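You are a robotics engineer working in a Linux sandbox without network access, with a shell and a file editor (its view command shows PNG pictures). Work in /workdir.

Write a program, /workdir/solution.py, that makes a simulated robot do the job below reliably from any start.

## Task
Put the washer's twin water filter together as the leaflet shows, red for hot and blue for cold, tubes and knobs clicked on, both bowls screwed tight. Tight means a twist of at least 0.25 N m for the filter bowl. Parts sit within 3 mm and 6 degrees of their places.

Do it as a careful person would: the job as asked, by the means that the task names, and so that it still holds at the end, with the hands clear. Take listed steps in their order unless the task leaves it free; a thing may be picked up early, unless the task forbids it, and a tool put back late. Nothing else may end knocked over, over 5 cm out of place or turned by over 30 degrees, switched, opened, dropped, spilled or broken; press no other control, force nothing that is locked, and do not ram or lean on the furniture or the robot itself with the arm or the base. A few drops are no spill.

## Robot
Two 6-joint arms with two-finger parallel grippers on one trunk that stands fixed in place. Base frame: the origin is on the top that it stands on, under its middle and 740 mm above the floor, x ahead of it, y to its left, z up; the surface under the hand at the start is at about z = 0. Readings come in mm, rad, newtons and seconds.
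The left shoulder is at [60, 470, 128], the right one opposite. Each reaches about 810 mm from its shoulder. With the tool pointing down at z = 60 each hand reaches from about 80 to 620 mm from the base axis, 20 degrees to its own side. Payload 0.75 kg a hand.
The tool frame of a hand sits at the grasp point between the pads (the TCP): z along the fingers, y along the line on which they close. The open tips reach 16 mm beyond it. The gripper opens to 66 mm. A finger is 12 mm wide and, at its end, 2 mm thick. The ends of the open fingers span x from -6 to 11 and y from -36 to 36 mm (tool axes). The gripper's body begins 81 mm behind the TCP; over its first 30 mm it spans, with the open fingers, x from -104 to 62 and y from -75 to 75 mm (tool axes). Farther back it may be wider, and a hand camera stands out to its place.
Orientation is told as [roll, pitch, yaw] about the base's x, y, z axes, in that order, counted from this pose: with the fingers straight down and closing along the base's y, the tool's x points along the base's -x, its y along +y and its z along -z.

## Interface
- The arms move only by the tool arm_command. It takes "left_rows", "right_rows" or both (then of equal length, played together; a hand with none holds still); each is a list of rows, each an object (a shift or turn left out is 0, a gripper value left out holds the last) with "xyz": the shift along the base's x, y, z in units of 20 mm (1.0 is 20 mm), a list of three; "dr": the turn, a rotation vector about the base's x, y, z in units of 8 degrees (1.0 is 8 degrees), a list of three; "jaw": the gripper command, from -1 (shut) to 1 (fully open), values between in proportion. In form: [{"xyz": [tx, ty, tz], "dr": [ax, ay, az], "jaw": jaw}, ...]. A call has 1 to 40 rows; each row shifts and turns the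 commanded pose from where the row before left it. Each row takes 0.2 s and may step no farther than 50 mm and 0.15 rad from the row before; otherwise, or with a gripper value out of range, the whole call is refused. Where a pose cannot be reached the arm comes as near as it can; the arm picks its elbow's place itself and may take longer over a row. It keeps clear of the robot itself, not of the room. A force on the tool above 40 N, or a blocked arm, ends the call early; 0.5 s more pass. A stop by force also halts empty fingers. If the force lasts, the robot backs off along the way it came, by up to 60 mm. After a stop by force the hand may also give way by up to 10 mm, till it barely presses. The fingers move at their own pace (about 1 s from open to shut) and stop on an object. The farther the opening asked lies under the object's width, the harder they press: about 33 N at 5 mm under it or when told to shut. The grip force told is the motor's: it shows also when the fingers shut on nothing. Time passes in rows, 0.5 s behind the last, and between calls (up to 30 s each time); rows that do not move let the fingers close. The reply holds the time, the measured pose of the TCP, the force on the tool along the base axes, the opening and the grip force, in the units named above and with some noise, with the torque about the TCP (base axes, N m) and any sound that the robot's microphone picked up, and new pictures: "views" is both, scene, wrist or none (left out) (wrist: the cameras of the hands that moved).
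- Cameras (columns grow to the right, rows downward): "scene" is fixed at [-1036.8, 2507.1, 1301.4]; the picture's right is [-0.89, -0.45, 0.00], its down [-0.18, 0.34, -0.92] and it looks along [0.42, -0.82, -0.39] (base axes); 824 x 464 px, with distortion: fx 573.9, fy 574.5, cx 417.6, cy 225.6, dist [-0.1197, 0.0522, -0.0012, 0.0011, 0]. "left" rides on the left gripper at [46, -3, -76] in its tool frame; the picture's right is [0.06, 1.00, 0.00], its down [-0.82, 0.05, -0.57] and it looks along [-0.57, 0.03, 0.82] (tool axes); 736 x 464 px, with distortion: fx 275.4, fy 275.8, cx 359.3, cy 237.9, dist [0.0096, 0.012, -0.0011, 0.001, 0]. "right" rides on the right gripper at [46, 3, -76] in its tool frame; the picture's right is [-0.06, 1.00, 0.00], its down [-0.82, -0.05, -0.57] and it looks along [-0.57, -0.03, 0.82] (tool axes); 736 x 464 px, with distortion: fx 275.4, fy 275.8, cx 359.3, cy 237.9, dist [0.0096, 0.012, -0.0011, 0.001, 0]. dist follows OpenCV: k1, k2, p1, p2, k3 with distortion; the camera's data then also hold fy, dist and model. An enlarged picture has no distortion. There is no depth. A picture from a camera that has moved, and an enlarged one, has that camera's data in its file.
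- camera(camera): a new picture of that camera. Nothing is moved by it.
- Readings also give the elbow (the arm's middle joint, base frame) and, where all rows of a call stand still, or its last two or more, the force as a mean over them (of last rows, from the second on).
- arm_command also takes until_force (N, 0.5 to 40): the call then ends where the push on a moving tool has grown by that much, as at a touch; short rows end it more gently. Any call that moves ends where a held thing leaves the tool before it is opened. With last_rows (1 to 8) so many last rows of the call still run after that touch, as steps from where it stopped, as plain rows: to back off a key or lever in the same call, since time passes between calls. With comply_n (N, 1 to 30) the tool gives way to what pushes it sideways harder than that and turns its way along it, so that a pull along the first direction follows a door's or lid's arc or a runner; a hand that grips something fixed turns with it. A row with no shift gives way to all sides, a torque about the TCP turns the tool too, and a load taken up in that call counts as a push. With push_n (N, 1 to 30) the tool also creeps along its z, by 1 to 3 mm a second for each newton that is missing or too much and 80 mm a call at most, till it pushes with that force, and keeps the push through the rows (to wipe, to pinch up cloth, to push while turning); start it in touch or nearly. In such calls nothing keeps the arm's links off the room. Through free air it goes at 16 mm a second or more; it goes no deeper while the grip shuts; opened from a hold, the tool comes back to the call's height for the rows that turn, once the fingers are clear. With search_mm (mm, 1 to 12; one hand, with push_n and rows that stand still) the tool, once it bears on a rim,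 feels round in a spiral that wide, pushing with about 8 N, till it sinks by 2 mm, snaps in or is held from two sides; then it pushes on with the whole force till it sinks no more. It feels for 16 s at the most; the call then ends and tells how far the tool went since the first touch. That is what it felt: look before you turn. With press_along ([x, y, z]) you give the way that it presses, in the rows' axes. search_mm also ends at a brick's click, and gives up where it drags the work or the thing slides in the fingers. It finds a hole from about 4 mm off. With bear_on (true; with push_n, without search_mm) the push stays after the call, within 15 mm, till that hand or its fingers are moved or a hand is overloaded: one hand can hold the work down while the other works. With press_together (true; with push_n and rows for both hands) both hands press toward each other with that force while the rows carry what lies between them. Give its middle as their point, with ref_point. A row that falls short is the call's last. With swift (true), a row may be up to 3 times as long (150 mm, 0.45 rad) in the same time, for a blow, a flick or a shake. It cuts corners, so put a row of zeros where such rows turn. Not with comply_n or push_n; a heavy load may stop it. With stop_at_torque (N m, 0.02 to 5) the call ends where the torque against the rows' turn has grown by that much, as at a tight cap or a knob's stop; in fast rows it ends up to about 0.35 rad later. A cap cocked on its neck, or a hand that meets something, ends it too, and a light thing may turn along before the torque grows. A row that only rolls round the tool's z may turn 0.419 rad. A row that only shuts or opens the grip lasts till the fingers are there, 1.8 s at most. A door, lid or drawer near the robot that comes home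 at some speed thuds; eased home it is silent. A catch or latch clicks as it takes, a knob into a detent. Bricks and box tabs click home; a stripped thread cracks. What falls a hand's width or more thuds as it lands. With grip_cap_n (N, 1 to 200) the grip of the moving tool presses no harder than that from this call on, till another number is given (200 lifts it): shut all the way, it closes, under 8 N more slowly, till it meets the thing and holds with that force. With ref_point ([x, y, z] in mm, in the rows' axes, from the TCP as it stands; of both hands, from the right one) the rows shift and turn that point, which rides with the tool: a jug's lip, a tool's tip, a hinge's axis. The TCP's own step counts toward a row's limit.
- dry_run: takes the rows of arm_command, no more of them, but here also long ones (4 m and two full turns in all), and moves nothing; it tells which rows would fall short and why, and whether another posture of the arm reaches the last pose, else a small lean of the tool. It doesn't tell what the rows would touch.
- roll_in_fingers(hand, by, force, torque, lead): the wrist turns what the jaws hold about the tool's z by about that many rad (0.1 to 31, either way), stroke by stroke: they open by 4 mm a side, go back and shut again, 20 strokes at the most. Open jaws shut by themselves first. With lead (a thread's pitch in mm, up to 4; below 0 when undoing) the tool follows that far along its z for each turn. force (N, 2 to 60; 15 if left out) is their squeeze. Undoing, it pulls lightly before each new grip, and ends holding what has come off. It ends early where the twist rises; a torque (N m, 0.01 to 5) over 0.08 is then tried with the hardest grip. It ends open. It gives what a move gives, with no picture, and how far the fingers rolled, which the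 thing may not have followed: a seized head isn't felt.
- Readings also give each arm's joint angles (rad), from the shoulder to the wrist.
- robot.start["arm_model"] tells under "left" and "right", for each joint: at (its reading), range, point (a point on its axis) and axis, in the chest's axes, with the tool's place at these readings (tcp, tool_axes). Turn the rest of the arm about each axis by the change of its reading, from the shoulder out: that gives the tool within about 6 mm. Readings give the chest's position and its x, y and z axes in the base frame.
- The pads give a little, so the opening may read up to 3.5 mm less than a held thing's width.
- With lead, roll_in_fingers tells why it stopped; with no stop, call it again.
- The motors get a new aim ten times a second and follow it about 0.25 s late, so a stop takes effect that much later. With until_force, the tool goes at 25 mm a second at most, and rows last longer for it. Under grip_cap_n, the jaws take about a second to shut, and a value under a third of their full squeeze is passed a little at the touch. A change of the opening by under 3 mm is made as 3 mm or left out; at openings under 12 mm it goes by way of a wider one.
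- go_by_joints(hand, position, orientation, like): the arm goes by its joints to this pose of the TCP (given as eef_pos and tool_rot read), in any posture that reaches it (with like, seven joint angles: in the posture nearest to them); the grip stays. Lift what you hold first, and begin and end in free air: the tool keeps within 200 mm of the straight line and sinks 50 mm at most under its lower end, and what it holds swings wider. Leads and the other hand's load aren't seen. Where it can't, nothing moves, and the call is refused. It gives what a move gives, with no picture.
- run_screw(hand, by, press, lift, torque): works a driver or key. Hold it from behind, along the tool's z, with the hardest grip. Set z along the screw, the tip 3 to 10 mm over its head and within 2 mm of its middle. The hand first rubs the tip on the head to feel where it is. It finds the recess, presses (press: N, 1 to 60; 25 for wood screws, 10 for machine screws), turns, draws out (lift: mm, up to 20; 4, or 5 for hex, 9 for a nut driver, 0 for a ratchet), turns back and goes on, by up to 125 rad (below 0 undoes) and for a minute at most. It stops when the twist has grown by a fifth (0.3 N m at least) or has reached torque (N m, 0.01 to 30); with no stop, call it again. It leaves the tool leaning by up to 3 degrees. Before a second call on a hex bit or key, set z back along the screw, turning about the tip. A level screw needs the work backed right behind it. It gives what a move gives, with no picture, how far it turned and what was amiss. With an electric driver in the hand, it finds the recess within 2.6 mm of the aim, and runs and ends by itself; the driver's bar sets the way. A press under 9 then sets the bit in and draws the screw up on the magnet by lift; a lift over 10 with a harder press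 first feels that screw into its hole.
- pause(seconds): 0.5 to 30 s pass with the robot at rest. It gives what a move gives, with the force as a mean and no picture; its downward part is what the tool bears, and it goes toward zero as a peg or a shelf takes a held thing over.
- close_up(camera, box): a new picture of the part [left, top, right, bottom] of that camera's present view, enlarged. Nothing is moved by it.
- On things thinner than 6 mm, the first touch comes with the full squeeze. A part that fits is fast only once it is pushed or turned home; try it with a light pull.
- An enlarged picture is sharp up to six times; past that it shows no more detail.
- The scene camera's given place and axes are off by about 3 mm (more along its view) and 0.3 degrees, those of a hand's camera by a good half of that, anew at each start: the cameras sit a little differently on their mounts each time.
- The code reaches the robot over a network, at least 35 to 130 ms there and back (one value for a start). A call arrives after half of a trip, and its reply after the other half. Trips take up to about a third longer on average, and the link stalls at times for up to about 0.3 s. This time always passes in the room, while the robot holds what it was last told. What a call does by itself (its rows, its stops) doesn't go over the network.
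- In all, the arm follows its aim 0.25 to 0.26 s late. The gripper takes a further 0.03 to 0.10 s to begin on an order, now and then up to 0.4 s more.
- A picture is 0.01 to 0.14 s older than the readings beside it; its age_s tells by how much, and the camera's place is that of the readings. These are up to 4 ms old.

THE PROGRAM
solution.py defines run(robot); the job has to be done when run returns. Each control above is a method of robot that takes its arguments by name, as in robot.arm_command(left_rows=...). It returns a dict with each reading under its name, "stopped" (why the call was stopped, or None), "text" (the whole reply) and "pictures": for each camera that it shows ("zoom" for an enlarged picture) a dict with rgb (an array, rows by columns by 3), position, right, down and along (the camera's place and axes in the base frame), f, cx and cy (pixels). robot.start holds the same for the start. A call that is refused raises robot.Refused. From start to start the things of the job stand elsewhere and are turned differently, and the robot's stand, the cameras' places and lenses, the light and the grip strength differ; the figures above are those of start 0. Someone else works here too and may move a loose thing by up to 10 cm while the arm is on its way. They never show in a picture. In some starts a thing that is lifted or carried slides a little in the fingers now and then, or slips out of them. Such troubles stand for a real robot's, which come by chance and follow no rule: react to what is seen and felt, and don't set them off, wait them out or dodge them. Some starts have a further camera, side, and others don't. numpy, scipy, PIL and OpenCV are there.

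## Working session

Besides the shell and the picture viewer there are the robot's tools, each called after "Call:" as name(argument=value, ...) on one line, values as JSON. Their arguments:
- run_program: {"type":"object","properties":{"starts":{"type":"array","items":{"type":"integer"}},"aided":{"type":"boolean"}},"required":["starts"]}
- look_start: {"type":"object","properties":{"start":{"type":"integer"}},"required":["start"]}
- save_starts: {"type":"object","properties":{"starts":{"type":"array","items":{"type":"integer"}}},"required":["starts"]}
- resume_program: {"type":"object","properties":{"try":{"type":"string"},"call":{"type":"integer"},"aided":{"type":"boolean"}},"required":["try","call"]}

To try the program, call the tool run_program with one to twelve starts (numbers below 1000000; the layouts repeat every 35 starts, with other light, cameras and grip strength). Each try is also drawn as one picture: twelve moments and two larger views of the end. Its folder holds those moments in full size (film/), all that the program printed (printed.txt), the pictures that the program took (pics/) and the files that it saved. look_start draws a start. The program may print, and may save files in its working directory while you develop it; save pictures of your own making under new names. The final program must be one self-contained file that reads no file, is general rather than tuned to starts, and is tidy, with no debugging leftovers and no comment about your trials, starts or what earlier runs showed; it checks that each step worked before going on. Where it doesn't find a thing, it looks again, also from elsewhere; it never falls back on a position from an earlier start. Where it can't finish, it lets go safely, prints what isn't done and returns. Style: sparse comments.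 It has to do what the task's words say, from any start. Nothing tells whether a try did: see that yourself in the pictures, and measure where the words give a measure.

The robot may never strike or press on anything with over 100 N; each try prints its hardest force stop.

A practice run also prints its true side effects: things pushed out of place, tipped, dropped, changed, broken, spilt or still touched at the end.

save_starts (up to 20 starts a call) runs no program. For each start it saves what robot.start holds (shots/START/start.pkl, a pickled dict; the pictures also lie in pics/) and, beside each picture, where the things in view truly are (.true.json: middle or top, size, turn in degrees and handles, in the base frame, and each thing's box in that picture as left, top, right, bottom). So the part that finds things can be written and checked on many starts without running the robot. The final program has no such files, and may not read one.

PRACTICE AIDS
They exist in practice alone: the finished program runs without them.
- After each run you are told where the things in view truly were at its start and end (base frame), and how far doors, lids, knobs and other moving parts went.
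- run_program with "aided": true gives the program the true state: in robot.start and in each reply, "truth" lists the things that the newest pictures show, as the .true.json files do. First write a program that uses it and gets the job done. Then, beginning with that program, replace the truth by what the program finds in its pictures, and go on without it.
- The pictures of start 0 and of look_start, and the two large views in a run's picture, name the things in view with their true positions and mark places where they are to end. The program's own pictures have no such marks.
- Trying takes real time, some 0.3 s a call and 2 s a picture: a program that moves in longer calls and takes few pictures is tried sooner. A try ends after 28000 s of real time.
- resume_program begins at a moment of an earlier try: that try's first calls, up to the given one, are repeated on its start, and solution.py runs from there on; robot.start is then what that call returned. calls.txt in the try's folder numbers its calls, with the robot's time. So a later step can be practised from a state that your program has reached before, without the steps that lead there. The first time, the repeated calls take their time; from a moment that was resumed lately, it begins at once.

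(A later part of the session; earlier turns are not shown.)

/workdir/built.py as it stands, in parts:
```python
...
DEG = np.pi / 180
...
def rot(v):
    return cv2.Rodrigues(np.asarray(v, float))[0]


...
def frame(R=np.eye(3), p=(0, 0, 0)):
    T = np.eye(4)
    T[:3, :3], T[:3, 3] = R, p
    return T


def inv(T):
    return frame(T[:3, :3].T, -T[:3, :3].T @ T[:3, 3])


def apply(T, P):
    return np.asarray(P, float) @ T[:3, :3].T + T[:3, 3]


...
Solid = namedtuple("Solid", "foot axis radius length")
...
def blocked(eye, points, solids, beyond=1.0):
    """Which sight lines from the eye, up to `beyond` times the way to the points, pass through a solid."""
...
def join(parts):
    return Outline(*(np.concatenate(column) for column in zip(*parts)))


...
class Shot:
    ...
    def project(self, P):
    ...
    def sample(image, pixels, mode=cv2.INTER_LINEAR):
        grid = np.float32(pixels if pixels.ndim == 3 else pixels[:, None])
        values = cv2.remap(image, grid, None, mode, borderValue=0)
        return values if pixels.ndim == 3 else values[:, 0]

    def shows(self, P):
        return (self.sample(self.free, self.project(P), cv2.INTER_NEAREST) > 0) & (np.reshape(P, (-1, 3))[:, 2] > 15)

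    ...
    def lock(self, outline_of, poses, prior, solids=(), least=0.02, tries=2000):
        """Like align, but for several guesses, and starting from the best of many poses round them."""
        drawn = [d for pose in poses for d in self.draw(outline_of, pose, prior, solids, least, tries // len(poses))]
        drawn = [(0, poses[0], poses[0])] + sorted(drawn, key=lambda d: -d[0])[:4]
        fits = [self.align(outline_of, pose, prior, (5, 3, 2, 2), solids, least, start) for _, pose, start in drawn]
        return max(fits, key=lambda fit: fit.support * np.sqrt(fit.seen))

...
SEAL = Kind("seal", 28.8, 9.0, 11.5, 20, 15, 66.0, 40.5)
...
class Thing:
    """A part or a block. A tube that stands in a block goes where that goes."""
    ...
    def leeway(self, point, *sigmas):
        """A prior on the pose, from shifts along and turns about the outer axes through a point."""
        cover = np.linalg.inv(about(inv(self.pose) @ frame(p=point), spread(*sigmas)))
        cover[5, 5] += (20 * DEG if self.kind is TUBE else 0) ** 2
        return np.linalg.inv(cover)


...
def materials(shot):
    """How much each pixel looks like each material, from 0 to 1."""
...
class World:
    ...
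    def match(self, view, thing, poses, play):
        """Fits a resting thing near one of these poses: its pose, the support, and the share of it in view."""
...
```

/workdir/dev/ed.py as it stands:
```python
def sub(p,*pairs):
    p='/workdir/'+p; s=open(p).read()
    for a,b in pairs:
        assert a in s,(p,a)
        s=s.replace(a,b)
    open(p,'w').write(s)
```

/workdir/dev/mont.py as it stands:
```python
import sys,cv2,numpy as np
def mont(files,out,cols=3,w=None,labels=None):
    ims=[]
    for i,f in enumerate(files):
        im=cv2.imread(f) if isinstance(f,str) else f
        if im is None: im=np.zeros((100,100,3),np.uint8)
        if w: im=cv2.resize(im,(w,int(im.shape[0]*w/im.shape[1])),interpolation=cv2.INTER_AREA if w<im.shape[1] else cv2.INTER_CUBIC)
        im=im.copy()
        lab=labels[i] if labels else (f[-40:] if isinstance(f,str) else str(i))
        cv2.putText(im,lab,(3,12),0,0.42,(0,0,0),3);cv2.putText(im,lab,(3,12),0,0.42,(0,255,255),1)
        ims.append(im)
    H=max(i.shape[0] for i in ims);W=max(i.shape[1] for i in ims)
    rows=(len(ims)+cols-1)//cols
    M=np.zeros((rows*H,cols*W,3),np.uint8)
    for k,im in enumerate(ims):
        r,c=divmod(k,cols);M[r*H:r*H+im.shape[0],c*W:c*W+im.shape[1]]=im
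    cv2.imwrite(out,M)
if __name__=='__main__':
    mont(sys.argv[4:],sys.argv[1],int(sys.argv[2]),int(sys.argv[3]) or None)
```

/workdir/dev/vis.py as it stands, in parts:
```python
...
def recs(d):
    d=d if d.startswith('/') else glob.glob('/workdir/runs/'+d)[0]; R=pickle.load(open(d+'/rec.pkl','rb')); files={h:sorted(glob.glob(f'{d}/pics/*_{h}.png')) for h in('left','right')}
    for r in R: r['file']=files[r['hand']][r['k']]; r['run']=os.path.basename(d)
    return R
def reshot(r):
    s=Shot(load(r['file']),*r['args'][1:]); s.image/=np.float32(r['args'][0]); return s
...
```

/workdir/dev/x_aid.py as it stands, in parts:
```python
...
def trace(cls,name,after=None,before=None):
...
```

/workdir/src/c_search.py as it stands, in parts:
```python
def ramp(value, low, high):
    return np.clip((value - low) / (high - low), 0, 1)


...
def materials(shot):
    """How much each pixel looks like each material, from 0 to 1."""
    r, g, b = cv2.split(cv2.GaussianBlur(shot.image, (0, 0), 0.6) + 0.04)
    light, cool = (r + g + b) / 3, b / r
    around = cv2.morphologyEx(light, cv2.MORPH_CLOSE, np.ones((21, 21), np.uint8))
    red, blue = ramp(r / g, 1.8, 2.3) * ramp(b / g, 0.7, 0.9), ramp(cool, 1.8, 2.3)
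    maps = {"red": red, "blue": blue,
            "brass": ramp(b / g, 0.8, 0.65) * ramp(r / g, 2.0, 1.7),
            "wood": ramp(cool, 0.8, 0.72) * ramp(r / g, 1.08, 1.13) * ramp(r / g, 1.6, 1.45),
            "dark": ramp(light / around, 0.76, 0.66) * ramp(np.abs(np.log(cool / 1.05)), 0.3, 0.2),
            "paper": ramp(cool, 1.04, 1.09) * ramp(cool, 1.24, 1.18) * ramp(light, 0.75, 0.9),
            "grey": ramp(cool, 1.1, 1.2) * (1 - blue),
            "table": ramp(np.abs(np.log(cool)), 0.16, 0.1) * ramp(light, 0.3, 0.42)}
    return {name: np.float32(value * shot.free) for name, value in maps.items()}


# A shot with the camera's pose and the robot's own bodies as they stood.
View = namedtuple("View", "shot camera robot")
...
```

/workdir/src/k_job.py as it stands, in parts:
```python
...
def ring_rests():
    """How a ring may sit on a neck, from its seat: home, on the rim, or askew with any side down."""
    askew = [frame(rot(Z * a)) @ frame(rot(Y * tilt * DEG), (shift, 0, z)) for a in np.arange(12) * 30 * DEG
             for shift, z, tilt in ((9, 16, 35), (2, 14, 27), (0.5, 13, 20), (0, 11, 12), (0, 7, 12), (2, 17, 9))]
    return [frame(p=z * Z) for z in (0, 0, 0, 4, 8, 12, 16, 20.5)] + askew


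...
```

Call:
run_program(starts=[128,135,114,124,127,105], aided=true)

```text
start 128: the program ran to its end; ended at 895 s after 586 calls; force stops 0; side effects: none; picture: runs/032_start128/film.png
truly, at the start (base frame, mm): filter manifold middle [361.0, 5.0, 31.0], turned -84.0 degrees; bowl seal middle [144.0, 207.0, 5.0], turned -6.0 degrees; red cartridge middle [134.0, 27.0, 34.0], turned 180.0 degrees; bowl seal middle [234.0, -324.0, 5.0], turned -175.0 degrees; blue cartridge middle [218.0, 500.0, 34.0], turned 14.0 degrees; strainer tube middle [280.0, 363.0, 42.0], turned -80.0 degrees; filter bowl middle [500.0, 434.0, 28.0], turned -29.0 degrees; red valve knob middle [411.0, 316.0, 11.0], turned -138.0 degrees; strainer tube middle [445.0, -226.0, 42.0], turned -101.0 degrees; filter bowl middle [336.0, -317.0, 28.0], turned -79.0 degrees; leaflet middle [576.0, 138.0, 133.0], turned -86.0 degrees; holder block middle [280.0, 363.0, 11.0], turned -80.0 degrees; holder block middle [445.0, -226.0, 11.0], turned -101.0 degrees
truly, at the end (base frame, mm): filter manifold middle [359.0, 4.0, 31.0], turned -84.0 degrees; bowl seal middle [352.0, 61.0, 44.0], turned 26.0 degrees; red cartridge middle [352.0, 61.0, 74.0], turned -177.0 degrees; bowl seal middle [365.0, -53.0, 44.0], turned -128.0 degrees; blue cartridge middle [365.0, -54.0, 74.0], turned -140.0 degrees; strainer tube middle [353.0, 61.0, 82.0], turned -93.0 degrees; filter bowl middle [353.0, 61.0, 94.0], turned -47.0 degrees; red valve knob middle [346.0, 131.0, 57.0], turned -132.0 degrees; strainer tube middle [365.0, -54.0, 82.0], turned -85.0 degrees; filter bowl middle [365.0, -54.0, 94.0], turned -133.0 degrees; blue valve knob middle [371.0, -124.0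, 57.0], turned 174.0 degrees; holder block middle [279.0, 363.0, 11.0], turned -81.0 degrees; holder block middle [444.0, -226.0, 11.0], turned -101.0 degrees
fitted 10 t895 s s t +push_home t c c !the blue cartridge is not where it was#263 c c b b b b k k

start 135: the program ran to its end; ended at 885 s after 566 calls; force stops 0; side effects: none; picture: runs/032_start135/film.png
truly, at the start (base frame, mm): filter manifold middle [264.0, 31.0, 31.0], turned -176.0 degrees; bowl seal middle [237.0, 255.0, 5.0], turned -169.0 degrees; red cartridge middle [368.0, -119.0, 34.0], turned -127.0 degrees; bowl seal middle [231.0, -132.0, 5.0], turned 118.0 degrees; blue cartridge middle [317.0, 207.0, 34.0], turned 84.0 degrees; strainer tube middle [367.0, 311.0, 42.0], turned -80.0 degrees; filter bowl middle [405.0, 175.0, 28.0], turned 17.0 degrees; red valve knob middle [435.0, 296.0, 11.0], turned 171.0 degrees; strainer tube middle [301.0, -242.0, 42.0], turned -86.0 degrees; filter bowl middle [302.0, -346.0, 28.0], turned 116.0 degrees; blue valve knob middle [393.0, -254.0, 11.0], turned 44.0 degrees; holder block middle [301.0, -242.0, 11.0], turned -86.0 degrees; holder block middle [367.0, 311.0, 11.0], turned -80.0 degrees; leaflet middle [620.0, 38.0, 133.0], turned -96.0 degrees
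truly, at the end (base frame, mm): filter manifold middle [263.0, 31.0, 31.0], turned -175.0 degrees; bowl seal middle [322.0, 36.0, 44.0], turned 110.0 degrees; red cartridge middle [321.0, 37.0, 74.0], turned 57.0 degrees; bowl seal middle [205.0, 25.0, 44.0], turned 41.0 degrees; blue cartridge middle [205.0, 27.0, 76.0], turned 83.0 degrees; strainer tube middle [321.0, 36.0, 82.0], turned -171.0 degrees; filter bowl middle [321.0, 36.0, 94.0], turned -22.0 degrees; red valve knob middle [391.0, 42.0, 57.0], turned 26.0 degrees; strainer tube middle [205.0, 27.0, 82.0], turned -169.0 degrees; filter bowl middle [205.0, 27.0, 94.0], turned 13.0 degrees; blue valve knob middle [136.0, 21.0, 57.0], turned 18.0 degrees; holder block middle [368.0, 311.0, 11.0], turned -80.0 degrees; holder block middle [301.0, -243.0, 11.0], turned -86.0 degrees
fitted 10 t886 s high11 +push_home s t t +push_home c c b b b b b k k

start 114: the program ran to its end; ended at 823 s after 550 calls; force stops 0; side effects: none; picture: runs/032_start114/film.png
truly, at the start (base frame, mm): filter manifold middle [324.0, 87.0, 31.0], turned -90.0 degrees; bowl seal middle [137.0, 38.0, 5.0], turned -116.0 degrees; red cartridge middle [103.0, -81.0, 34.0], turned -175.0 degrees; bowl seal middle [500.0, -277.0, 5.0], turned 35.0 degrees; blue cartridge middle [366.0, 344.0, 34.0], turned -128.0 degrees; strainer tube middle [490.0, 358.0, 42.0], turned -81.0 degrees; filter bowl middle [286.0, 509.0, 28.0], turned -11.0 degrees; red valve knob middle [160.0, 367.0, 11.0], turned 21.0 degrees; strainer tube middle [314.0, -322.0, 42.0], turned -71.0 degrees; filter bowl middle [356.0, -203.0, 28.0], turned -69.0 degrees; blue valve knob middle [173.0, -284.0, 11.0], turned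 47.0 degrees; holder block middle [490.0, 358.0, 11.0], turned -81.0 degrees; leaflet middle [639.0, 113.0, 133.0], turned -92.0 degrees; holder block middle [314.0, -322.0, 11.0], turned -71.0 degrees
truly, at the end (base frame, mm): filter manifold middle [319.0, 89.0, 31.0], turned -91.0 degrees; bowl seal middle [321.0, 148.0, 44.0], turned -99.0 degrees; red cartridge middle [320.0, 148.0, 76.0], turned 105.0 degrees; blue cartridge middle [317.0, 31.0, 74.0], turned -66.0 degrees; strainer tube middle [320.0, 147.0, 82.0], turned -115.0 degrees; filter bowl middle [320.0, 147.0, 94.0], turned -172.0 degrees; red valve knob middle [321.0, 217.0, 57.0], turned 109.0 degrees; filter bowl middle [317.0, 31.0, 94.0], turned 174.0 degrees; holder block middle [314.0, -322.0, 11.0], turned -71.0 degrees; holder block middle [490.0, 358.0, 11.0], turned -81.0 degrees
fitted 10 t823 s s t +push_home t c c b b b b k k

start 124: the program ran to its end; ended at 950 s after 607 calls; force stops 0; side effects: none; picture: runs/032_start124/film.png
truly, at the start (base frame, mm): filter manifold middle [267.0, -60.0, 31.0], turned -95.0 degrees; bowl seal middle [491.0, 179.0, 5.0], turned -40.0 degrees; red cartridge middle [417.0, -372.0, 34.0], turned 91.0 degrees; bowl seal middle [206.0, -296.0, 5.0], turned -63.0 degrees; blue cartridge middle [390.0, 120.0, 34.0], turned 145.0 degrees; strainer tube middle [285.0, 179.0, 42.0], turned -108.0 degrees; filter bowl middle [187.0, 350.0, 28.0], turned 54.0 degrees; red valve knob middle [389.0, 356.0, 11.0], turned 144.0 degrees; strainer tube middle [345.0, -374.0, 42.0], turned -57.0 degrees; filter bowl middle [389.0, -270.0, 28.0], turned 3.0 degrees; blue valve knob middle [388.0, -148.0, 11.0], turned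 -110.0 degrees; holder block middle [285.0, 179.0, 11.0], turned -108.0 degrees; holder block middle [345.0, -374.0, 11.0], turned -57.0 degrees; leaflet middle [634.0, -134.0, 133.0], turned -87.0 degrees
truly, at the end (base frame, mm): filter manifold middle [265.0, -59.0, 31.0], turned -95.0 degrees; bowl seal middle [269.0, -3.0, 45.0], turned -95.0 degrees; red cartridge middle [269.0, -1.0, 74.0], turned 69.0 degrees; bowl seal middle [259.0, -116.0, 44.0], turned -74.0 degrees; blue cartridge middle [259.0, -117.0, 74.0], turned -147.0 degrees; strainer tube middle [270.0, -1.0, 82.0], turned -95.0 degrees; filter bowl middle [270.0, -1.0, 95.0], turned -136.0 degrees; red valve knob middle [276.0, 68.0, 57.0], turned 75.0 degrees; strainer tube middle [259.0, -117.0, 82.0], turned -30.0 degrees; filter bowl middle [259.0, -117.0, 94.0], turned 163.0 degrees; blue valve knob middle [253.0, -187.0, 57.0], turned -99.0 degrees; holder block middle [346.0, -374.0, 11.0], turned -57.0 degrees; holder block middle [283.0, 179.0, 11.0], turned -108.0 degrees
fitted 10 t950 s !the seal is not where it was#42 s s t +push_home t +push_home c c c b b b b k k

start 127: the program ran to its end; ended at 1028 s after 606 calls; force stops 0; side effects: none; picture: runs/032_start127/film.png
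truly, at the start (base frame, mm): filter manifold middle [223.0, 165.0, 31.0], turned 3.0 degrees; bowl seal middle [161.0, 351.0, 5.0], turned -176.0 degrees; red cartridge middle [423.0, -440.0, 34.0], turned -20.0 degrees; bowl seal middle [51.0, -299.0, 5.0], turned 4.0 degrees; blue cartridge middle [515.0, 149.0, 34.0], turned 174.0 degrees; strainer tube middle [348.0, 311.0, 42.0], turned -64.0 degrees; filter bowl middle [404.0, -113.0, 28.0], turned -105.0 degrees; red valve knob middle [464.0, 329.0, 11.0], turned 147.0 degrees; strainer tube middle [482.0, -328.0, 42.0], turned -77.0 degrees; filter bowl middle [299.0, -330.0, 28.0], turned 175.0 degrees; blue valve knob middle [239.0, -433.0, 11.0], turned -53.0 degrees; holder block middle [348.0, 311.0, 11.0], turned -64.0 degrees; holder block middle [482.0, -328.0, 11.0], turned -77.0 degrees; leaflet middle [650.0, -109.0, 133.0], turned -86.0 degrees
truly, at the end (base frame, mm): filter manifold middle [223.0, 165.0, 31.0], turned 3.0 degrees; bowl seal middle [282.0, 169.0, 44.0], turned -37.0 degrees; red cartridge middle [166.0, 162.0, 74.0], turned 145.0 degrees; bowl seal middle [165.0, 164.0, 44.0], turned 44.0 degrees; blue cartridge middle [281.0, 169.0, 74.0], turned 35.0 degrees; strainer tube middle [281.0, 168.0, 82.0], turned 114.0 degrees; filter bowl middle [281.0, 168.0, 94.0], turned 139.0 degrees; red valve knob middle [96.0, 159.0, 57.0], turned 173.0 degrees; strainer tube middle [165.0, 162.0, 82.0], turned 110.0 degrees; filter bowl middle [165.0, 162.0, 94.0], turned 65.0 degrees; blue valve knob middle [351.0, 172.0, 57.0], turned 178.0 degrees; holder block middle [348.0, 311.0, 11.0], turned -64.0 degrees; holder block middle [482.0, -328.0, 11.0], turned -77.0 degrees
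fitted 10 t1028 s s s s s t t t +search c c c b b b b k k k

start 105: the program ran to its end; ended at 1104 s after 704 calls; force stops 0; side effects: none; picture: runs/032_start105/film.png
truly, at the start (base frame, mm): filter manifold middle [274.0, 28.0, 31.0], turned -91.0 degrees; bowl seal middle [191.0, 464.0, 5.0], turned 85.0 degrees; red cartridge middle [371.0, -301.0, 34.0], turned -92.0 degrees; bowl seal middle [401.0, -18.0, 5.0], turned 168.0 degrees; blue cartridge middle [337.0, 324.0, 34.0], turned -54.0 degrees; strainer tube middle [302.0, 412.0, 42.0], turned -87.0 degrees; filter bowl middle [412.0, 160.0, 28.0], turned -103.0 degrees; red valve knob middle [154.0, 302.0, 11.0], turned 74.0 degrees; strainer tube middle [273.0, -198.0, 42.0], turned -65.0 degrees; filter bowl middle [435.0, -103.0, 28.0], turned -87.0 degrees; blue valve knob middle [104.0, 53.0, 11.0], turned 6.0 degrees; holder block middle [273.0, -198.0, 11.0], turned -65.0 degrees; holder block middle [302.0, 412.0, 11.0], turned -87.0 degrees; leaflet middle [604.0, -14.0, 133.0], turned -88.0 degrees
truly, at the end (base frame, mm): filter manifold middle [272.0, 25.0, 31.0], turned -91.0 degrees; bowl seal middle [273.0, 82.0, 44.0], turned -95.0 degrees; red cartridge middle [273.0, 84.0, 75.0], turned -21.0 degrees; bowl seal middle [271.0, -32.0, 44.0], turned 72.0 degrees; blue cartridge middle [270.0, -33.0, 74.0], turned 18.0 degrees; strainer tube middle [273.0, 83.0, 82.0], turned -127.0 degrees; filter bowl middle [273.0, 83.0, 94.0], turned -109.0 degrees; red valve knob middle [275.0, 153.0, 57.0], turned 44.0 degrees; strainer tube middle [271.0, -33.0, 82.0], turned -59.0 degrees; filter bowl middle [271.0, -33.0, 94.0], turned 171.0 degrees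; blue valve knob middle [269.0, -103.0, 57.0], turned 41.0 degrees; holder block middle [301.0, 412.0, 11.0], turned -87.0 degrees; holder block middle [274.0, -199.0, 11.0], turned -64.0 degrees
fitted 10 t1104 s high14 +take_up s high17 +push_home s !the seal is not in the fingers#174 s t t c c c b b b !stopped in row 6 (left hand): the held thing left the tool; the comman#441 b b b b k k
```

```bash
cd /workdir && cp -r src backup/src_032; awk '/== bowl/{f=1} /== knob/{f=0} f' runs/032_start124/trace.txt | grep -v -E "steer|update|sight" | cut -c1-150 | sed "s/'head pan, tilt: [^']*'//" | head -64; for s in 135 114 105; do awk '/== cartridge/{f=1} /== bowl/{f=0} f' runs/032_start$s/trace.txt | grep -E "press|roll|insp" | cut -c1-100; echo; done
```

```text
== bowl red #337 t527
PICK #337 bowl left [182. 347.  28.] tilt 90 grip 60
 load #349 0.71/114 [13.45  0.1  16.87] [-0.85  0.   -0.53] w 55.8
SET #349 [120.  20.   0.] 1.0
 load #351 0.59/112 [13.78 -0.07 17.18] [-0.83  0.   -0.56] w 55.0
  press 3 z67.5 #353 t559 F [0.2, 0.8, 6.0] Tz 0.05 w 55.0 30.5 []
== bowl red #358 t564
PICK #358 bowl right [120.  22.  46.] tilt 3 grip 0
 load #368 0.85/155 [-0.54  0.17 38.1 ] [ 0. -0. -1.] w 55.0
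  foot #370 [ -4.1 -18.6 172.8] l 0.56 m 0.87/404 chi 3 [-39.3  -3.9 218.3] R[-38.8  -4.4 219. ]/1
  foot #372 [ -1.15  -1.4  119.37] l 0.39 m 0.88/364 chi 1 [-57.9  -0.8 164.8] R[-57.1  -1.  166. ]/1
  foot #375 [ -0.14  -0.06 111.39] l 0.39 m 0.87/359 chi 1 [-59.5   0.3 156.9] R[-59.2  -0.2 158. ]/1
  foot #384 [-1.55 -2.21 64.47] l 0.26 m 0.90/299 chi 2 [-55.9  -1.1 110. ] R[-56.   -1.9 111. ]/1
  foot #389 [ 0.52  0.44 66.7 ] l 0.25 m 0.88/304 chi 2 [-58.2   0.5 112.2] R[-58.2  -0.1 113. ]/1
  press 4 z140.8 #390 t612 F [4.9, 8.9, 4.2] Tz 0.04 w 55.0 33.1 []
  roll #391 0.80 q6 2.61 Tz 0.04 F [ 0.9  2.6 -3.2] z 140.7  
  roll #399 5.29 q6 2.59 Tz 0.06 F [5.3 9.2 3. ] z 133.9  
  roll #406 5.29 q6 2.59 Tz 0.08 F [ 4.7  9.5 -2.6] z 137.4  
  roll #413 5.29 q6 2.59 Tz 0.11 F [ 3.1  4.1 -0.8] z 136.3  
  roll #419 5.29 q6 -0.39 Tz -0.02 F [0.8 2.2 9.4] z 138.5 stopped in row 12 (right hand): the torq 
  roll #420 0.05 q6 -0.36 Tz 0.06 F [0.9 4.1 8.7] z 139.1  
  roll #421 0.05 q6 -0.32 Tz 0.06 F [2.6 4.  8.3] z 138.4  
  roll #422 0.05 q6 -0.27 Tz 0.07 F [ -4.7 -12.5  -3.6] z 137.9  
  roll #423 0.05 q6 -0.22 Tz 0.07 F [-3.5 -8.6 -1.1] z 138.4  
  roll #424 0.05 q6 -0.18 Tz 0.10 F [-2.5 -7.4 -0.9] z 138.9  
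  roll #425 0.05 q6 -0.14 Tz 0.23 F [ -5.  -11.3  -5.4] z 138.9  
  roll #426 0.05 q6 -0.10 Tz 0.37 F [ -4.  -11.2  -5.3] z 137.8  
  roll #427 0.05 q6 -0.06 Tz 0.42 F [ -4.  -12.6  -6. ] z 138.1  
  roll #428 0.05 q6 -0.03 Tz 0.59 F [-2.7 -9.7 -4.8] z 137.7  
 inspect #434 bowl 0.62/183 high 0.2 R[-58.2  -0.1  95. ]/0
== bowl blue #436 t686
PICK #436 bowl right [ 390. -271.   28.] tilt 90 grip 60
 load #445 0.63/111 [12.51  0.08 15.93] [-0.85 -0.01 -0.52] w 55.8
SET #445 [ 420. -260.    0.] 1.0
 load #447 0.70/112 [12.83  0.04 15.46] [-0.85 -0.   -0.52] w 55.8
  press 3 z64.1 #449 t719 F [-2.6, -1.8, 7.9] Tz 0.12 w 55.8 33.7 []
== bowl blue #454 t725
PICK #454 bowl right [ 420. -258.   45.] tilt 1 grip 0
 load #463 0.66/155 [-1.1  -0.09 35.06] [-0.   -0.01 -1.  ] w 55.4
  foot #465 [  2.69   5.1  156.84] l 0.63 m 0.89/255 chi 3 [ 52.8   2.3 202.3] R[ 53.    2.6 203. ]/1
  foot #467 [ -0.58  -1.53 135.53] l 0.54 m 0.88/236 chi 3 [ 59.6  -0.5 181. ] R[ 59.3  -0.8 182. ]/1
  foot #470 [  1.45   0.13 113.52] l 0.54 m 0.86/217 chi 2 [ 57.8   1.2 159. ] R[ 58.1   1.1 160. ]/1
  foot #476 [ 0.9   0.04 67.26] l 0.47 m 0.83/183 chi 1 [ 58.2   0.6 112.8] R[ 58.2   0.1 114. ]/1
  foot #485 [-0.38 -0.79 66.23] l 0.54 m 0.84/181 chi 1 [ 58.9  -0.4 111.7] R[ 59.3  -0.8 113. ]/1
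  foot #494 [-0.44  1.11 67.86] l 0.52 m 0.85/184 chi 1 [ 57.2  -0.5 113.4] R[ 57.3  -1.  114. ]/1
  foot #503 [-0.43 -1.78 64.8 ] l 0.55 m 0.83/184 chi 1 [ 59.6  -0.3 110.3] R[ 60.3  -0.7 111. ]/1
  press 4 z141.9 #504 t782 F [-1.8, -1.5, 2.0] Tz -0.02 w 55.4 33.4 []
  roll #505 2.50 q6 2.68 Tz 0.06 F [2.4 3.9 2.6] z 136.8  
  roll #512 5.30 q6 2.68 Tz 0.03 F [3.1 1.3 4.8] z 134.4  
  roll #518 5.28 q6 2.66 Tz 0.08 F [2.4 3.2 2.1] z 138.2  
  roll #525 5.28 q6 2.66 Tz 0.08 F [3.3 6.1 3.7] z 137.8  
  roll #531 5.29 q6 -1.15 Tz -0.05 F [1.9 0.3 7.3] z 137.3 stopped in row 8 (right hand): the torqu 
  roll #532 0.05 q6 -1.12 Tz 0.08 F [1.1 1.1 4.3] z 136.7  
  roll #533 0.05 q6 -1.08 Tz 0.12 F [1.6 2.3 6.4] z 136.7  
  roll #534 0.05 q6 -1.04 Tz 0.20 F [1.6 2.5 5.9] z 136.1  
  roll #535 0.05 q6 -0.99 Tz 0.29 F [-0.4 -2.5  1.8] z 136.1  
  roll #536 0.05 q6 -0.94 Tz 0.27 F [-0.3 -0.7  1.4] z 136.1  
  roll #537 0.05 q6 -0.91 Tz 0.36 F [ 0.3  0.1 -3. ] z 136.1  
  roll #538 0.05 q6 -0.86 Tz 0.51 F [1.1 0.2 1.2] z 136.0  
 inspect #544 bowl 0.40/184 high -0.1 R[58.2  0.1 94. ]/0
  press 4 z166.6 #257 t386 F [5.0, 10.2, 1.8] Tz -0.02 w 36.3 15.9 
  press 4 z128.9 #260 t391 F [3.7, 5.8, 5.1] Tz 0.03 w 36.3 15.4 
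  roll #261 0.60 q6 -2.21 Tz 0.02 F [-2.5 -4.4  3.5] z 117.3  
 inspect #268 cartridge 0.99/81 high -0.3 R[-58.3  -0.9  74. ]/0
  press 4 z167.3 #291 t442 F [-0.6, -0.8, 3.0] Tz 0.01 w 37.1 12.5 
  press 4 z122.3 #294 t448 F [-1.7, 1.9, 1.9] Tz -0.02 w 37.4 12.7 
  roll #295 0.60 q6 0.19 Tz 0.18 F [ 0.  -3.4  7.4] z 111.8  
 inspect #302 cartridge 1.00/73 high 0.7 R[58.1 -1.1 76. ]/1

  press 4 z172.3 #234 t348 F [4.7, -6.6, 2.8] Tz 0.03 w 37.2 12.7 
  press 4 z124.6 #237 t353 F [1.8, -2.2, 9.5] Tz 0.02 w 37.2 12.7 
  roll #239 0.60 q6 0.03 Tz 0.22 F [ 2.  -3.1  5.8] z 105.8  
 inspect #245 cartridge 1.00/73 high 1.2 R[-59.  -1.  76.]/0
  press 4 z155.7 #265 t395 F [3.3, -3.4, 1.7] Tz -0.06 w 36.9 14.1 
  press 4 z104.4 #268 t400 F [1.5, -2.8, 5.4] Tz -0.07 w 36.9 14.1 
 inspect #274 cartridge 0.83/81 high 0.6 R[57.  0. 74.]/0

  press 3 z63.3 #316 t478 F [0.0, 1.2, 7.3] Tz 0.0 w 37.1 13.6 ['head pan, tilt: [0.031, 0.99]']
  press 4 z165.8 #346 t524 F [-0.5, -1.1, 2.7] Tz -0.04 w 37.2 13.2 ['head pan, tilt: [0.031, 0.99]'
  press 4 z124.4 #349 t530 F [1.4, -1.1, 5.2] Tz 0.0 w 37.2 13.2 ['head pan, tilt: [0.031, 0.99]']
  roll #350 0.60 q6 0.33 Tz 0.08 F [ 0.  -1.9 10.9] z 112.6  
 inspect #357 cartridge 1.00/73 high 0.8 R[-59.  -1.  75.]/0
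  press 4 z160.3 #379 t577 F [5.6, -10.7, 0.7] Tz -0.01 w 36.8 12.4 ['head pan, tilt: [0.031, 0.99]'
  press 4 z121.7 #382 t583 F [2.6, -5.5, 5.4] Tz 0.05 w 36.7 13.5 ['head pan, tilt: [0.031, 0.99]']
  roll #383 0.60 q6 -1.95 Tz 0.26 F [ 1.8 -2.1  5.5] z 116.6  
  roll #385 0.60 q6 -1.95 Tz 0.22 F [-2.3  5.5  5.1] z 99.9  
 inspect #391 cartridge 0.94/81 high 0.1 R[58.  0. 74.]/1
```

```bash
cd /workdir && cat > dev/st.py <<'E'
import re,glob,sys,collections,numpy as np
D=collections.defaultdict(list)
for f in sorted(glob.glob('/workdir/runs/'+sys.argv[1]+'/trace.txt')):
    k=None
    for l in open(f):
        w=l.split()
        if not w: continue
        if w[0]=='==': k=w[1]
        elif w[0]=='inspect': D['inspect',k].append(float(w[3].split('/')[0])); D['high',k].append(float(w[5]))
        elif w[0]=='sight': D['sight',k].append(float(re.search(r'(\d\.\d\d)/',l)[1]))
        elif w[0]=='load': D['load',k].append(float(w[2].split('/')[0]))
        elif w[0]=='foot': D['foot',k].append(float(re.search(r' l (\S+)',l)[1])); D['manif',k].append(float(re.search(r' m (\S+)/',l)[1]))
for k in sorted(D): v=np.sort(D[k]); print(*k,len(v),v[:5],'med',np.median(v),v[-3:] if k[0]=='high' else '')
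E
python3 dev/st.py '03[02]_*'; awk '/== bowl/{f=1} /== knob/{f=0} f' runs/032_start105/trace.txt | grep -v -E "steer|roll|foot" | cut -c1-170 | sed "s/'head pan, tilt: [^']*'//" | sed -n 12,50p;  grep -B8 -A12 "not in the fingers" runs/032_start105/trace.txt | cut -c1-150
```

```text
foot bowl 80 [0.25 0.26 0.34 0.34 0.37] med 0.52 
foot cartridge 97 [0.18 0.3  0.34 0.37 0.43] med 0.61 
foot knob 66 [0.37 0.45 0.49 0.62 0.67] med 0.85 
foot seal 89 [0.43 0.5  0.52 0.58 0.58] med 0.84 
foot tube 124 [0.34 0.59 0.59 0.6  0.6 ] med 0.96 
high bowl 16 [-1.1 -0.9 -0.8 -0.7 -0.6] med -0.1 [0.8 0.9 0.9]
high cartridge 33 [-1.2 -0.6 -0.5 -0.5 -0.4] med 13.8 [16.6 16.7 16.9]
high knob 16 [0.1 0.7 0.8 0.9 1. ] med 1.35 [2.  2.4 2.5]
high seal 36 [-0.9 -0.4 -0.3 -0.3 -0.2] med 0.6 [14.9 15.2 17. ]
high tube 41 [0.1 0.1 0.2 0.2 0.2] med 0.6 [inf inf inf]
inspect bowl 16 [0.4  0.49 0.55 0.56 0.58] med 0.645 
inspect cartridge 33 [0.74 0.78 0.83 0.83 0.85] med 0.92 
inspect knob 16 [0.91 0.94 0.95 0.95 0.96] med 1.0 
inspect seal 36 [0.51 0.56 0.57 0.58 0.59] med 0.65 
inspect tube 41 [0.09 0.1  0.14 0.15 0.2 ] med 0.85 
load bowl 55 [0.54 0.59 0.6  0.63 0.65] med 0.76 
load cartridge 27 [0.59 0.6  0.61 0.61 0.62] med 0.72 
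load knob 24 [0.72 0.78 0.79 0.8  0.81] med 0.9 
load seal 38 [0.35 0.42 0.74 0.88 0.97] med 1.0 
load tube 44 [0.48 0.76 0.92 0.93 0.94] med 0.98 
manif bowl 80 [0.66 0.66 0.67 0.7  0.71] med 0.85 
manif cartridge 97 [0.68 0.69 0.7  0.7  0.74] med 0.8 
manif knob 66 [0.55 0.58 0.58 0.59 0.6 ] med 0.735 
manif seal 89 [0.63 0.65 0.7  0.7  0.7 ] med 0.84 
manif tube 124 [0.66 0.69 0.69 0.69 0.7 ] med 0.84 
sight bowl 98 [0.43 0.6  0.61 0.63 0.65] med 0.81 
sight cartridge 55 [0.03 0.66 0.66 0.67 0.7 ] med 0.78 
sight knob 46 [0.68 0.77 0.79 0.8  0.82] med 0.92 
sight seal 81 [0.06 0.71 0.71 0.72 0.73] med 0.82 
sight tube 94 [0.12 0.15 0.16 0.17 0.17] med 0.94 
== bowl red #413 t634
PICK #413 bowl left [411. 284.  29.] tilt 89 grip 45
 update #415 1 cbl:0.97 cbo:0.94 missing []
 sight #415 bowl 0.94/184 [421.96 278.32  29.24] T[418 277  28]/90
 sight #417 bowl 0.91/185 [422.91 278.45  29.52] T[418 277  28]/90
 load #422 0.82/151 [ 0.31  0.13 10.32] [ 0.71 -0.   -0.7 ] w 55.2
SET #422 [420. 280.   0.] 1.0
 load #424 0.83/165 [ 0.31  0.08 10.28] [ 0.72 -0.   -0.7 ] w 55.2
  press 3 z55.0 #426 t661 F [1.7, 0.8, 6.7] Tz -0.1 w 55.2 27.8 []
 sight #430 bowl 0.74/176 [418.66 278.37  48.48] T[413 279  46]/0
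== bowl red #431 t667
PICK #431 bowl left [419. 278.  48.] tilt 1 grip 0
 update #433 1 cbo:0.77 missing []
 sight #433 bowl 0.77/184 [417.62 279.99  47.62] T[413 279  46]/0
 sight #435 bowl 0.81/185 [417.   279.23  47.23] T[413 279  46]/0
 load #440 0.90/156 [-1.15  0.1  36.27] [ 0.02 -0.   -1.  ] w 55.8
  SOUND #441 ['heard: thud']
!! follow #441 stopped in row 6 (left hand): the held thing left the tool; the commanded pose is now the measured one
RECOVER #441
 update #452 3 cbl:0.92 cbl:0.93 ckn:1.00 cbo:0.88 missing []
== bowl red #452 t701
PICK #452 bowl left [393. 215.  28.] tilt 91 grip 60
 update #454 1 cbo:0.95 missing []
 sight #454 bowl 0.95/182 [394.03 218.06  28.18] T[389 217  28]/90
 sight #456 bowl 0.96/184 [394.48 217.83  29.12] T[389 217  28]/90
 load #461 0.81/163 [-15.16  -0.02  18.51] [ 0.87 -0.   -0.49] w 55.8
SET #461 [400. 280.   0.] 1.0
 load #463 0.84/162 [-15.27  -0.06  18.72] [ 0.87 -0.   -0.49] w 55.8
  press 3 z71.6 #465 t727 F [0.7, 1.1, 6.5] Tz -0.06 w 55.8 27.7 []
 sight #469 bowl 0.67/186 [397.05 281.51  45.45] T[392 281  46]/0
== bowl red #470 t733
PICK #470 bowl left [397. 282.  45.] tilt 1 grip 0
 update #472 1 cbo:0.73 missing []
 sight #472 bowl 0.78/186 [397.04 281.76  47.74] T[392 281  46]/0
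 sight #474 bowl 0.82/184 [397.55 281.78  47.42] T[392 281  46]/0
 load #479 0.92/154 [-1.38  0.2  35.84] [ 0.01  0.   -1.  ] w 54.9
  press 4 z138.5 #496 t770 F [-1.0, 1.8, 0.4] Tz 0.02 w 54.7 28.3 []
 inspect #536 bowl 0.65/185 high -0.3 R[-58.  -0.  94.]/0
== bowl blue #538 t839
 inspect #158 seal 0.72/109 high 2.0 R[-57.   0.  48.]/8
== seal blue #160 t237
PICK #160 seal right [407. -14.   4.] tilt 0 grip 0
 update #163 1 ckn:0.84 ckn:0.80 cse:0.71 missing []
 sight #163 seal 0.73/178 [406.62 -18.51   5.56] T[401 -18   5]/0
 sight #165 seal 0.82/157 [406.82 -18.54   5.6 ] T[401 -18   5]/0
  letgo #173 R[ 43.8 127.8   5. ]/0
  after R[ 45.7 129.8   5. ]/0
!! pick #174 the seal is not in the fingers
RECOVER #174
 update #186 3 cbl:0.93 ckn:0.99 cca:0.65 cbo:0.78 cbo:0.77 missing []
== seal blue #186 t284
PICK #186 seal right [410. -20.   5.] tilt 0 grip 0
 update #188 1 ckn:0.82 cca:0.61 cse:0.73 missing []
 sight #188 seal 0.74/178 [409.57 -20.03   6.31] T[403 -20   5]/0
 sight #190 seal 0.79/159 [409.44 -19.84   6.06] T[403 -20   5]/0
 load #200 0.98/97 [  3.83 -25.7   17.49] [-0.   -0.01 -1.  ] w 3.2
  foot #202 [  2.86   1.74 152.98] l 0.84 m 0.89/299 chi 2 [ 56.7   3.5 157.4] R[ 56.9   5.  156. ]/8
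  foot #204 [-1.64 -1.27 77.91] l 0.75 m 0.86/220 chi 2 [59.9 -1.  82.3] R[60.  0. 80.]/11
  steer #209 70 [-0.3 -0.2 69.2] F [-1.6 -4.9 -0.2]
  foot #210 [ 0.45 -0.15 69.15] l 0.62 m 0.86/216 chi 1 [61.2  3.7 73.5] R[61.9  5.1 71. ]/11
```

```bash
cd /workdir/dev && cat vis.py t21.py
```

```text
import sys,glob,json,pickle,os
sys.path.insert(0,'/workdir/dev')
from mont import mont
_src=''.join(open(f).read() for f in sorted(glob.glob('/workdir/src/[a-z]_*.py')))
exec(compile(_src,'/workdir/built.py','exec'),globals()); open('/workdir/built.py','w').write(_src)
np.set_printoptions(precision=2,suppress=True,linewidth=220)
def load(f):
    f=f.replace('.png','').replace('.json','')
    p=json.load(open(f+'.json')); p={k:(np.array(v) if isinstance(v,list) else v) for k,v in p.items()}
    p['rgb']=cv2.imread(f+'.png')[...,::-1].copy(); p['name']=f; return p
def campose(p): return frame(squared(np.c_[p['right'],p['down'],p['along']]),p['position'])
def toolpose(r,h):
    a=r[h+'_tool_rot']; return frame(rot(Z*a[2])@rot(Y*a[1])@rot(X*a[0])@DOWN,r[h+'_eef_pos'])
def overlay(shot,items,sc=1,mask=True,tone=140):
    im=np.clip(shot.image*np.array([1,.92,.72])*tone,0,255).astype(np.uint8)[...,::-1]
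    im=cv2.resize(im,None,fx=sc,fy=sc,interpolation=cv2.INTER_CUBIC)
    if mask:
        cs,_=cv2.findContours(cv2.resize(shot.free,None,fx=sc,fy=sc,interpolation=cv2.INTER_NEAREST),cv2.RETR_LIST,cv2.CHAIN_APPROX_SIMPLE); cv2.drawContours(im,cs,-1,(255,0,255),1)
    for it in items:
        f,pose=it[:2]; e=shot.edges(f,pose,2,it[2] if len(it)>2 else (),it[3] if len(it)>3 else .02)
        if e is None: continue
        u=shot.project(apply(pose,e[0])); miss=np.abs(((u-e[2])*e[1]).sum(1))
        for p,s,m in zip(u,e[3],miss): cv2.circle(im,tuple(np.round(((p+.5)*sc-.5)*16).astype(int).tolist()),14,(0,255,0) if s>.5 and m<1.2 else (0,0,255),-1,cv2.LINE_AA,4)
    return im
def runshots(d):
    """(hand, reply, picture) for every hand picture of a logged run"""
    L=pickle.load(open(d+'/log.pkl','rb')); files={h:sorted(glob.glob(f'{d}/pics/*_{h}.png')) for h in('left','right')}; k={'left':0,'right':0}; last=None
    for n,a,r in L:
        if 'left_eef_pos' in r: last=r
        for h in r['pictures']:
            if h in k: yield h,last,files[h][k[h]]; k[h]+=1
KINDS={k.name:k for k in(SEAL,TUBE,CARTRIDGE,BOWL,KNOB,BLOCK)}
def recs(d):
    d=d if d.startswith('/') else glob.glob('/workdir/runs/'+d)[0]; R=pickle.load(open(d+'/rec.pkl','rb')); files={h:sorted(glob.glob(f'{d}/pics/*_{h}.png')) for h in('left','right')}
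    for r in R: r['file']=files[r['hand']][r['k']]; r['run']=os.path.basename(d)
    return R
def reshot(r):
    s=Shot(load(r['file']),*r['args'][1:]); s.image/=np.float32(r['args'][0]); return s
def outl(f): return Thing(KINDS[f['what'][0]],f['what'][1],frame()).outline if isinstance(f['what'],tuple) else globals().get(f['what'])
def drawrec(r,sc=1,box=None):
    im=overlay(reshot(r),[(outl(f),f['pose'],[Solid(*x) for x in f['solids']]) for f in r['fits'] if outl(f)],sc,False)
    return im if box is None else im[int(box[1]*sc):int(box[3]*sc),int(box[0]*sc):int(box[2]*sc)]
_a=open('/workdir/dev/x_aid.py').read() if 'def true_thing' in open('/workdir/dev/x_aid.py').read() else ''
exec(_a[_a.index('def true_thing'):_a.index('def aided_setup')])
def truths(R,s=None):
    T={}
    for r in R:
        for t in r['truth'] or []: T[t['name'],tuple(t['centre'])]=t
    if s is not None:
        for t in all_truth(s): T[t['name'],tuple(t['centre'])]=t
    U=[]
    for t in T.values():
        if not any(u['name']==t['name'] and norm(np.subtract(u['centre'],t['centre']))<3 for u in U): U.append(t)
    return U
SURVEYS=(38,45,48,53,55,57,59,62,64,68)
from vis import *
import re,vis
for k in eval(sys.argv[1]):
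  vis.RUBBER=BLACK+k*BLUE; print(k); o=[]
  for d in sorted(sum((glob.glob('/workdir/runs/'+a) for a in sys.argv[2:]),[])):
    R={r['call']:r for r in recs(d)}; n=0
    for l in open(d+'/trace.txt'):
        m=re.match(r' inspect #(\d+) seal .*R\[(.*)\]/(\d+)',l)
        if not m: continue
        n+=1
        if n>4 and n%7: continue
        r=R[int(m[1])]; f=r['fits'][-1]; s=reshot(r); sol=[Solid(*x) for x in f['solids']]; th=Thing(SEAL,None,frame())
        fit=s.lock(th.outline,[f['start']@x for x in ring_rests()],th.leeway(th.centre,1.5,1.5,2,3,3,1),sol,tries=20000)
        T=inv(f['start'])@fit.pose; tz=float(m[2].split()[2])
        o.append('%.0f/%s>%.0f/%.0f(%.2f)%s'%(tz,m[3],40.5+apply(T,4.5*Z)[2],angle(T[:3,2],Z)/DEG,fit.support,'*'+d[-2:]+'#'+m[1] if abs(40.5+apply(T,4.5*Z)[2]-tz)>2.5 else ''))
  print(' '.join(o))
```

```bash
cd /workdir/dev && cat > t22.py <<'E'
from vis import *
import re
# seal inspect: own seat against the empty other seat, with a colour cue
def brassy(s,pose,sol):
    a=np.arange(36)*10*DEG; P=apply(pose,np.c_[27.3*np.cos(a),27.3*np.sin(a),9+0*a])
    P=P[s.shows(P)&~blocked(np.zeros(3),P,sol)]
    return np.mean(s.sample(materials(s)['brass'],s.project(P))) if len(P) else np.nan
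own,oth=[],[]
for d in sorted(sum((glob.glob('/workdir/runs/'+a) for a in sys.argv[1:]),[])):
    R={r['call']:r for r in recs(d)}; col=None
    for l in open(d+'/trace.txt'):
        if l.startswith('=='): col=l.split()[2]
        m=re.match(r' inspect #(\d+) seal (\S+)/.*high (\S+)',l)
        if not m: continue
        r=R[int(m[1])]; f=r['fits'][-1]; s=reshot(r); sol=[Solid(*x) for x in f['solids']]; th=Thing(SEAL,None,frame())
        own.append((f['support'],float(m[3]),brassy(s,f['pose'],sol)))
        if col=='red':
            st=f['start']@frame(p=116*X)
            fit=s.lock(th.outline,[st@x for x in ring_rests()],th.leeway(th.centre,1.5,1.5,2,3,3,1),sol,tries=20000)
            if fit.seen>40: oth.append((fit.support,(inv(st)@fit.pose)[2,3],brassy(s,fit.pose,sol)))
for x in (own,oth): print(' '.join('%.2f/%.0f/%.2f'%t for t in sorted(x)),'\n')
E
python3 t22.py '029_*' '030_*' '032_*'
```

```text
0.51/0/0.16 0.56/1/0.14 0.57/1/0.01 0.58/1/0.08 0.59/-0/0.10 0.59/1/0.07 0.59/-0/0.08 0.59/-0/0.06 0.59/-0/0.05 0.59/0/0.00 0.59/-0/0.09 0.59/-0/0.10 0.59/-1/0.06 0.60/0/0.07 0.61/-0/0.04 0.61/-0/0.06 0.62/0/0.05 0.63/2/0.09 0.63/1/0.08 0.63/0/0.10 0.64/0/0.07 0.65/-0/0.12 0.65/-0/0.05 0.65/-0/0.05 0.65/-0/0.14 0.65/17/0.00 0.66/3/0.04 0.66/14/0.00 0.66/-0/0.03 0.67/0/0.00 0.67/0/0.04 0.67/1/0.17 0.67/0/0.05 0.69/-0/0.00 0.69/11/0.00 0.69/1/0.12 0.69/1/0.15 0.70/14/0.00 0.70/1/0.00 0.70/0/0.06 0.70/1/0.20 0.72/13/0.00 0.72/2/0.04 0.72/14/0.01 0.73/15/0.01 0.73/9/0.08 0.73/13/0.00 0.75/2/0.04 0.76/13/0.01 0.76/15/0.00 0.78/15/0.00 0.79/17/0.01 0.83/0/0.11 0.83/16/0.01 0.87/15/0.00 

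0.32/7/0.87 0.35/15/0.32 0.35/1/0.62 0.36/17/0.27 0.36/5/0.63 0.37/16/0.31 0.37/17/0.26 0.39/11/0.43 0.39/17/0.27 0.41/17/0.23 0.41/12/0.48 0.42/2/0.65 0.44/16/0.25 0.45/6/0.39 0.45/6/0.45 0.46/14/0.21 0.47/17/0.22 0.48/7/0.50 0.48/16/0.24 0.48/6/0.40 0.48/16/0.25 0.48/17/0.19 0.49/15/0.16 0.51/6/0.51 0.52/2/0.71 0.52/3/0.58 0.53/5/0.67 0.54/6/0.48 0.57/7/0.43 
```

```bash
cd /workdir/dev && python3 - <<'E'
s=open('t22.py').read()
s=s.replace("    return np.mean(s.sample(materials(s)['brass'],s.project(P))) if len(P) else np.nan","""    if not len(P): return np.nan,np.nan,np.nan
    c=s.sample(s.image,s.project(P))+.04; return np.median(c.mean(1)),np.median(c[:,2]/c[:,0]),np.mean((c[:,2]>.75*c[:,0])&(c.mean(1)<.5))""")
s=s.replace("brassy(s,f['pose'],sol))","*brassy(s,f['pose'],sol))").replace("brassy(s,fit.pose,sol))","*brassy(s,fit.pose,sol))").replace("'%.2f/%.0f/%.2f'","'%.2f/%.0f/%.2f/%.2f/%.2f'").replace("sorted(x)","sorted(x,key=lambda t:t[4]*(1 if x is own else -1))[:16]")
open('t22.py','w').write(s)
E
python3 t22.py '029_*' '030_*' '032_*'
```

```text
0.56/1/0.20/0.70/0.43 0.59/1/0.21/0.82/0.55 0.66/-0/0.27/0.82/0.61 0.51/0/0.19/0.96/0.73 0.60/0/0.16/0.86/0.77 0.59/-0/0.20/0.85/0.77 0.65/-0/0.25/1.04/0.77 0.70/1/0.26/1.07/0.78 0.67/0/0.30/1.10/0.82 0.59/-0/0.28/1.11/0.82 0.59/-0/0.29/1.11/0.82 0.69/1/0.17/0.96/0.82 0.65/-0/0.29/1.13/0.82 0.65/-0/0.27/0.99/0.82 0.59/-0/0.29/1.14/0.82 0.67/1/0.22/1.08/0.82 

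0.52/2/0.33/0.40/0.30 0.44/16/0.58/1.04/0.28 0.53/5/0.42/0.32/0.12 0.48/6/0.53/0.93/0.10 0.39/11/0.46/1.01/0.10 0.32/7/0.26/0.38/0.07 0.45/6/0.55/0.98/0.05 0.48/16/0.70/1.02/0.03 0.48/17/0.80/1.09/0.00 0.41/17/0.84/1.06/0.00 0.49/15/0.88/1.14/0.00 0.48/16/0.85/1.05/0.00 0.48/7/0.51/0.75/0.00 0.46/14/0.83/1.11/0.00 0.47/17/0.76/1.04/0.00 0.41/12/0.30/0.40/0.00 
```

```bash
cd /workdir && python3 - <<'E'
import sys,re; sys.path.insert(0,'dev')
from ed import sub
sub('src/c_search.py',('''            "paper": ramp''','''            "rubber": ramp(cool, 0.5, 0.65) * ramp(light, 0.5, 0.38),
            "paper": ramp'''),
('''# A shot with the camera''','''def rubber_share(shot, pose, solids):
    """How much of a seal's top face, where it would show in that pose, looks like rubber."""
    points = apply(pose, [rot(Z * a) @ [27.3, 0, SEAL.length] for a in np.arange(36) * 10 * DEG])
    shown = shot.shows(points) & ~blocked(np.zeros(3), points, solids)
    return shot.sample(materials(shot)["rubber"], shot.project(points)) @ shown / max(shown.sum(), 1)


# A shot with the camera'''))
s=open('dev/t22.py').read(); s=re.sub(r"np.mean\(\(c\[:,2\].*\)\)","rubber_share(s,pose,sol)",s); open('dev/t22.py','w').write(s)
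E
cd dev; python3 t22.py '027_*' '029_*' '030_*' '032_*'
```

```text
0.41/-0/0.29/0.35/0.25 0.65/8/0.46/1.06/0.40 0.37/13/0.23/1.09/0.49 0.51/8/0.31/0.82/0.67 0.52/8/0.30/0.76/0.68 0.58/8/0.31/0.73/0.72 0.56/1/0.20/0.70/0.75 0.58/10/0.32/1.08/0.76 0.72/14/0.36/1.15/0.77 0.54/10/0.32/1.11/0.77 0.57/13/0.33/1.06/0.79 0.67/10/0.33/0.96/0.82 0.69/11/0.36/1.17/0.82 0.70/1/0.26/1.07/0.83 0.66/-0/0.27/0.82/0.83 0.70/14/0.34/1.13/0.83 

0.24/18/0.40/0.99/0.32 0.35/13/0.32/0.86/0.29 0.52/2/0.33/0.40/0.28 0.43/13/0.41/0.98/0.26 0.30/9/0.38/0.44/0.16 0.30/4/0.40/0.39/0.14 0.32/7/0.26/0.38/0.13 0.39/4/0.41/0.40/0.11 0.39/4/0.42/0.39/0.11 0.38/4/0.42/0.40/0.11 0.44/16/0.58/1.04/0.10 0.45/6/0.55/0.98/0.09 0.53/5/0.42/0.32/0.09 0.24/-1/0.39/0.37/0.08 0.39/2/0.42/0.39/0.08 0.37/12/0.48/0.49/0.07 
```

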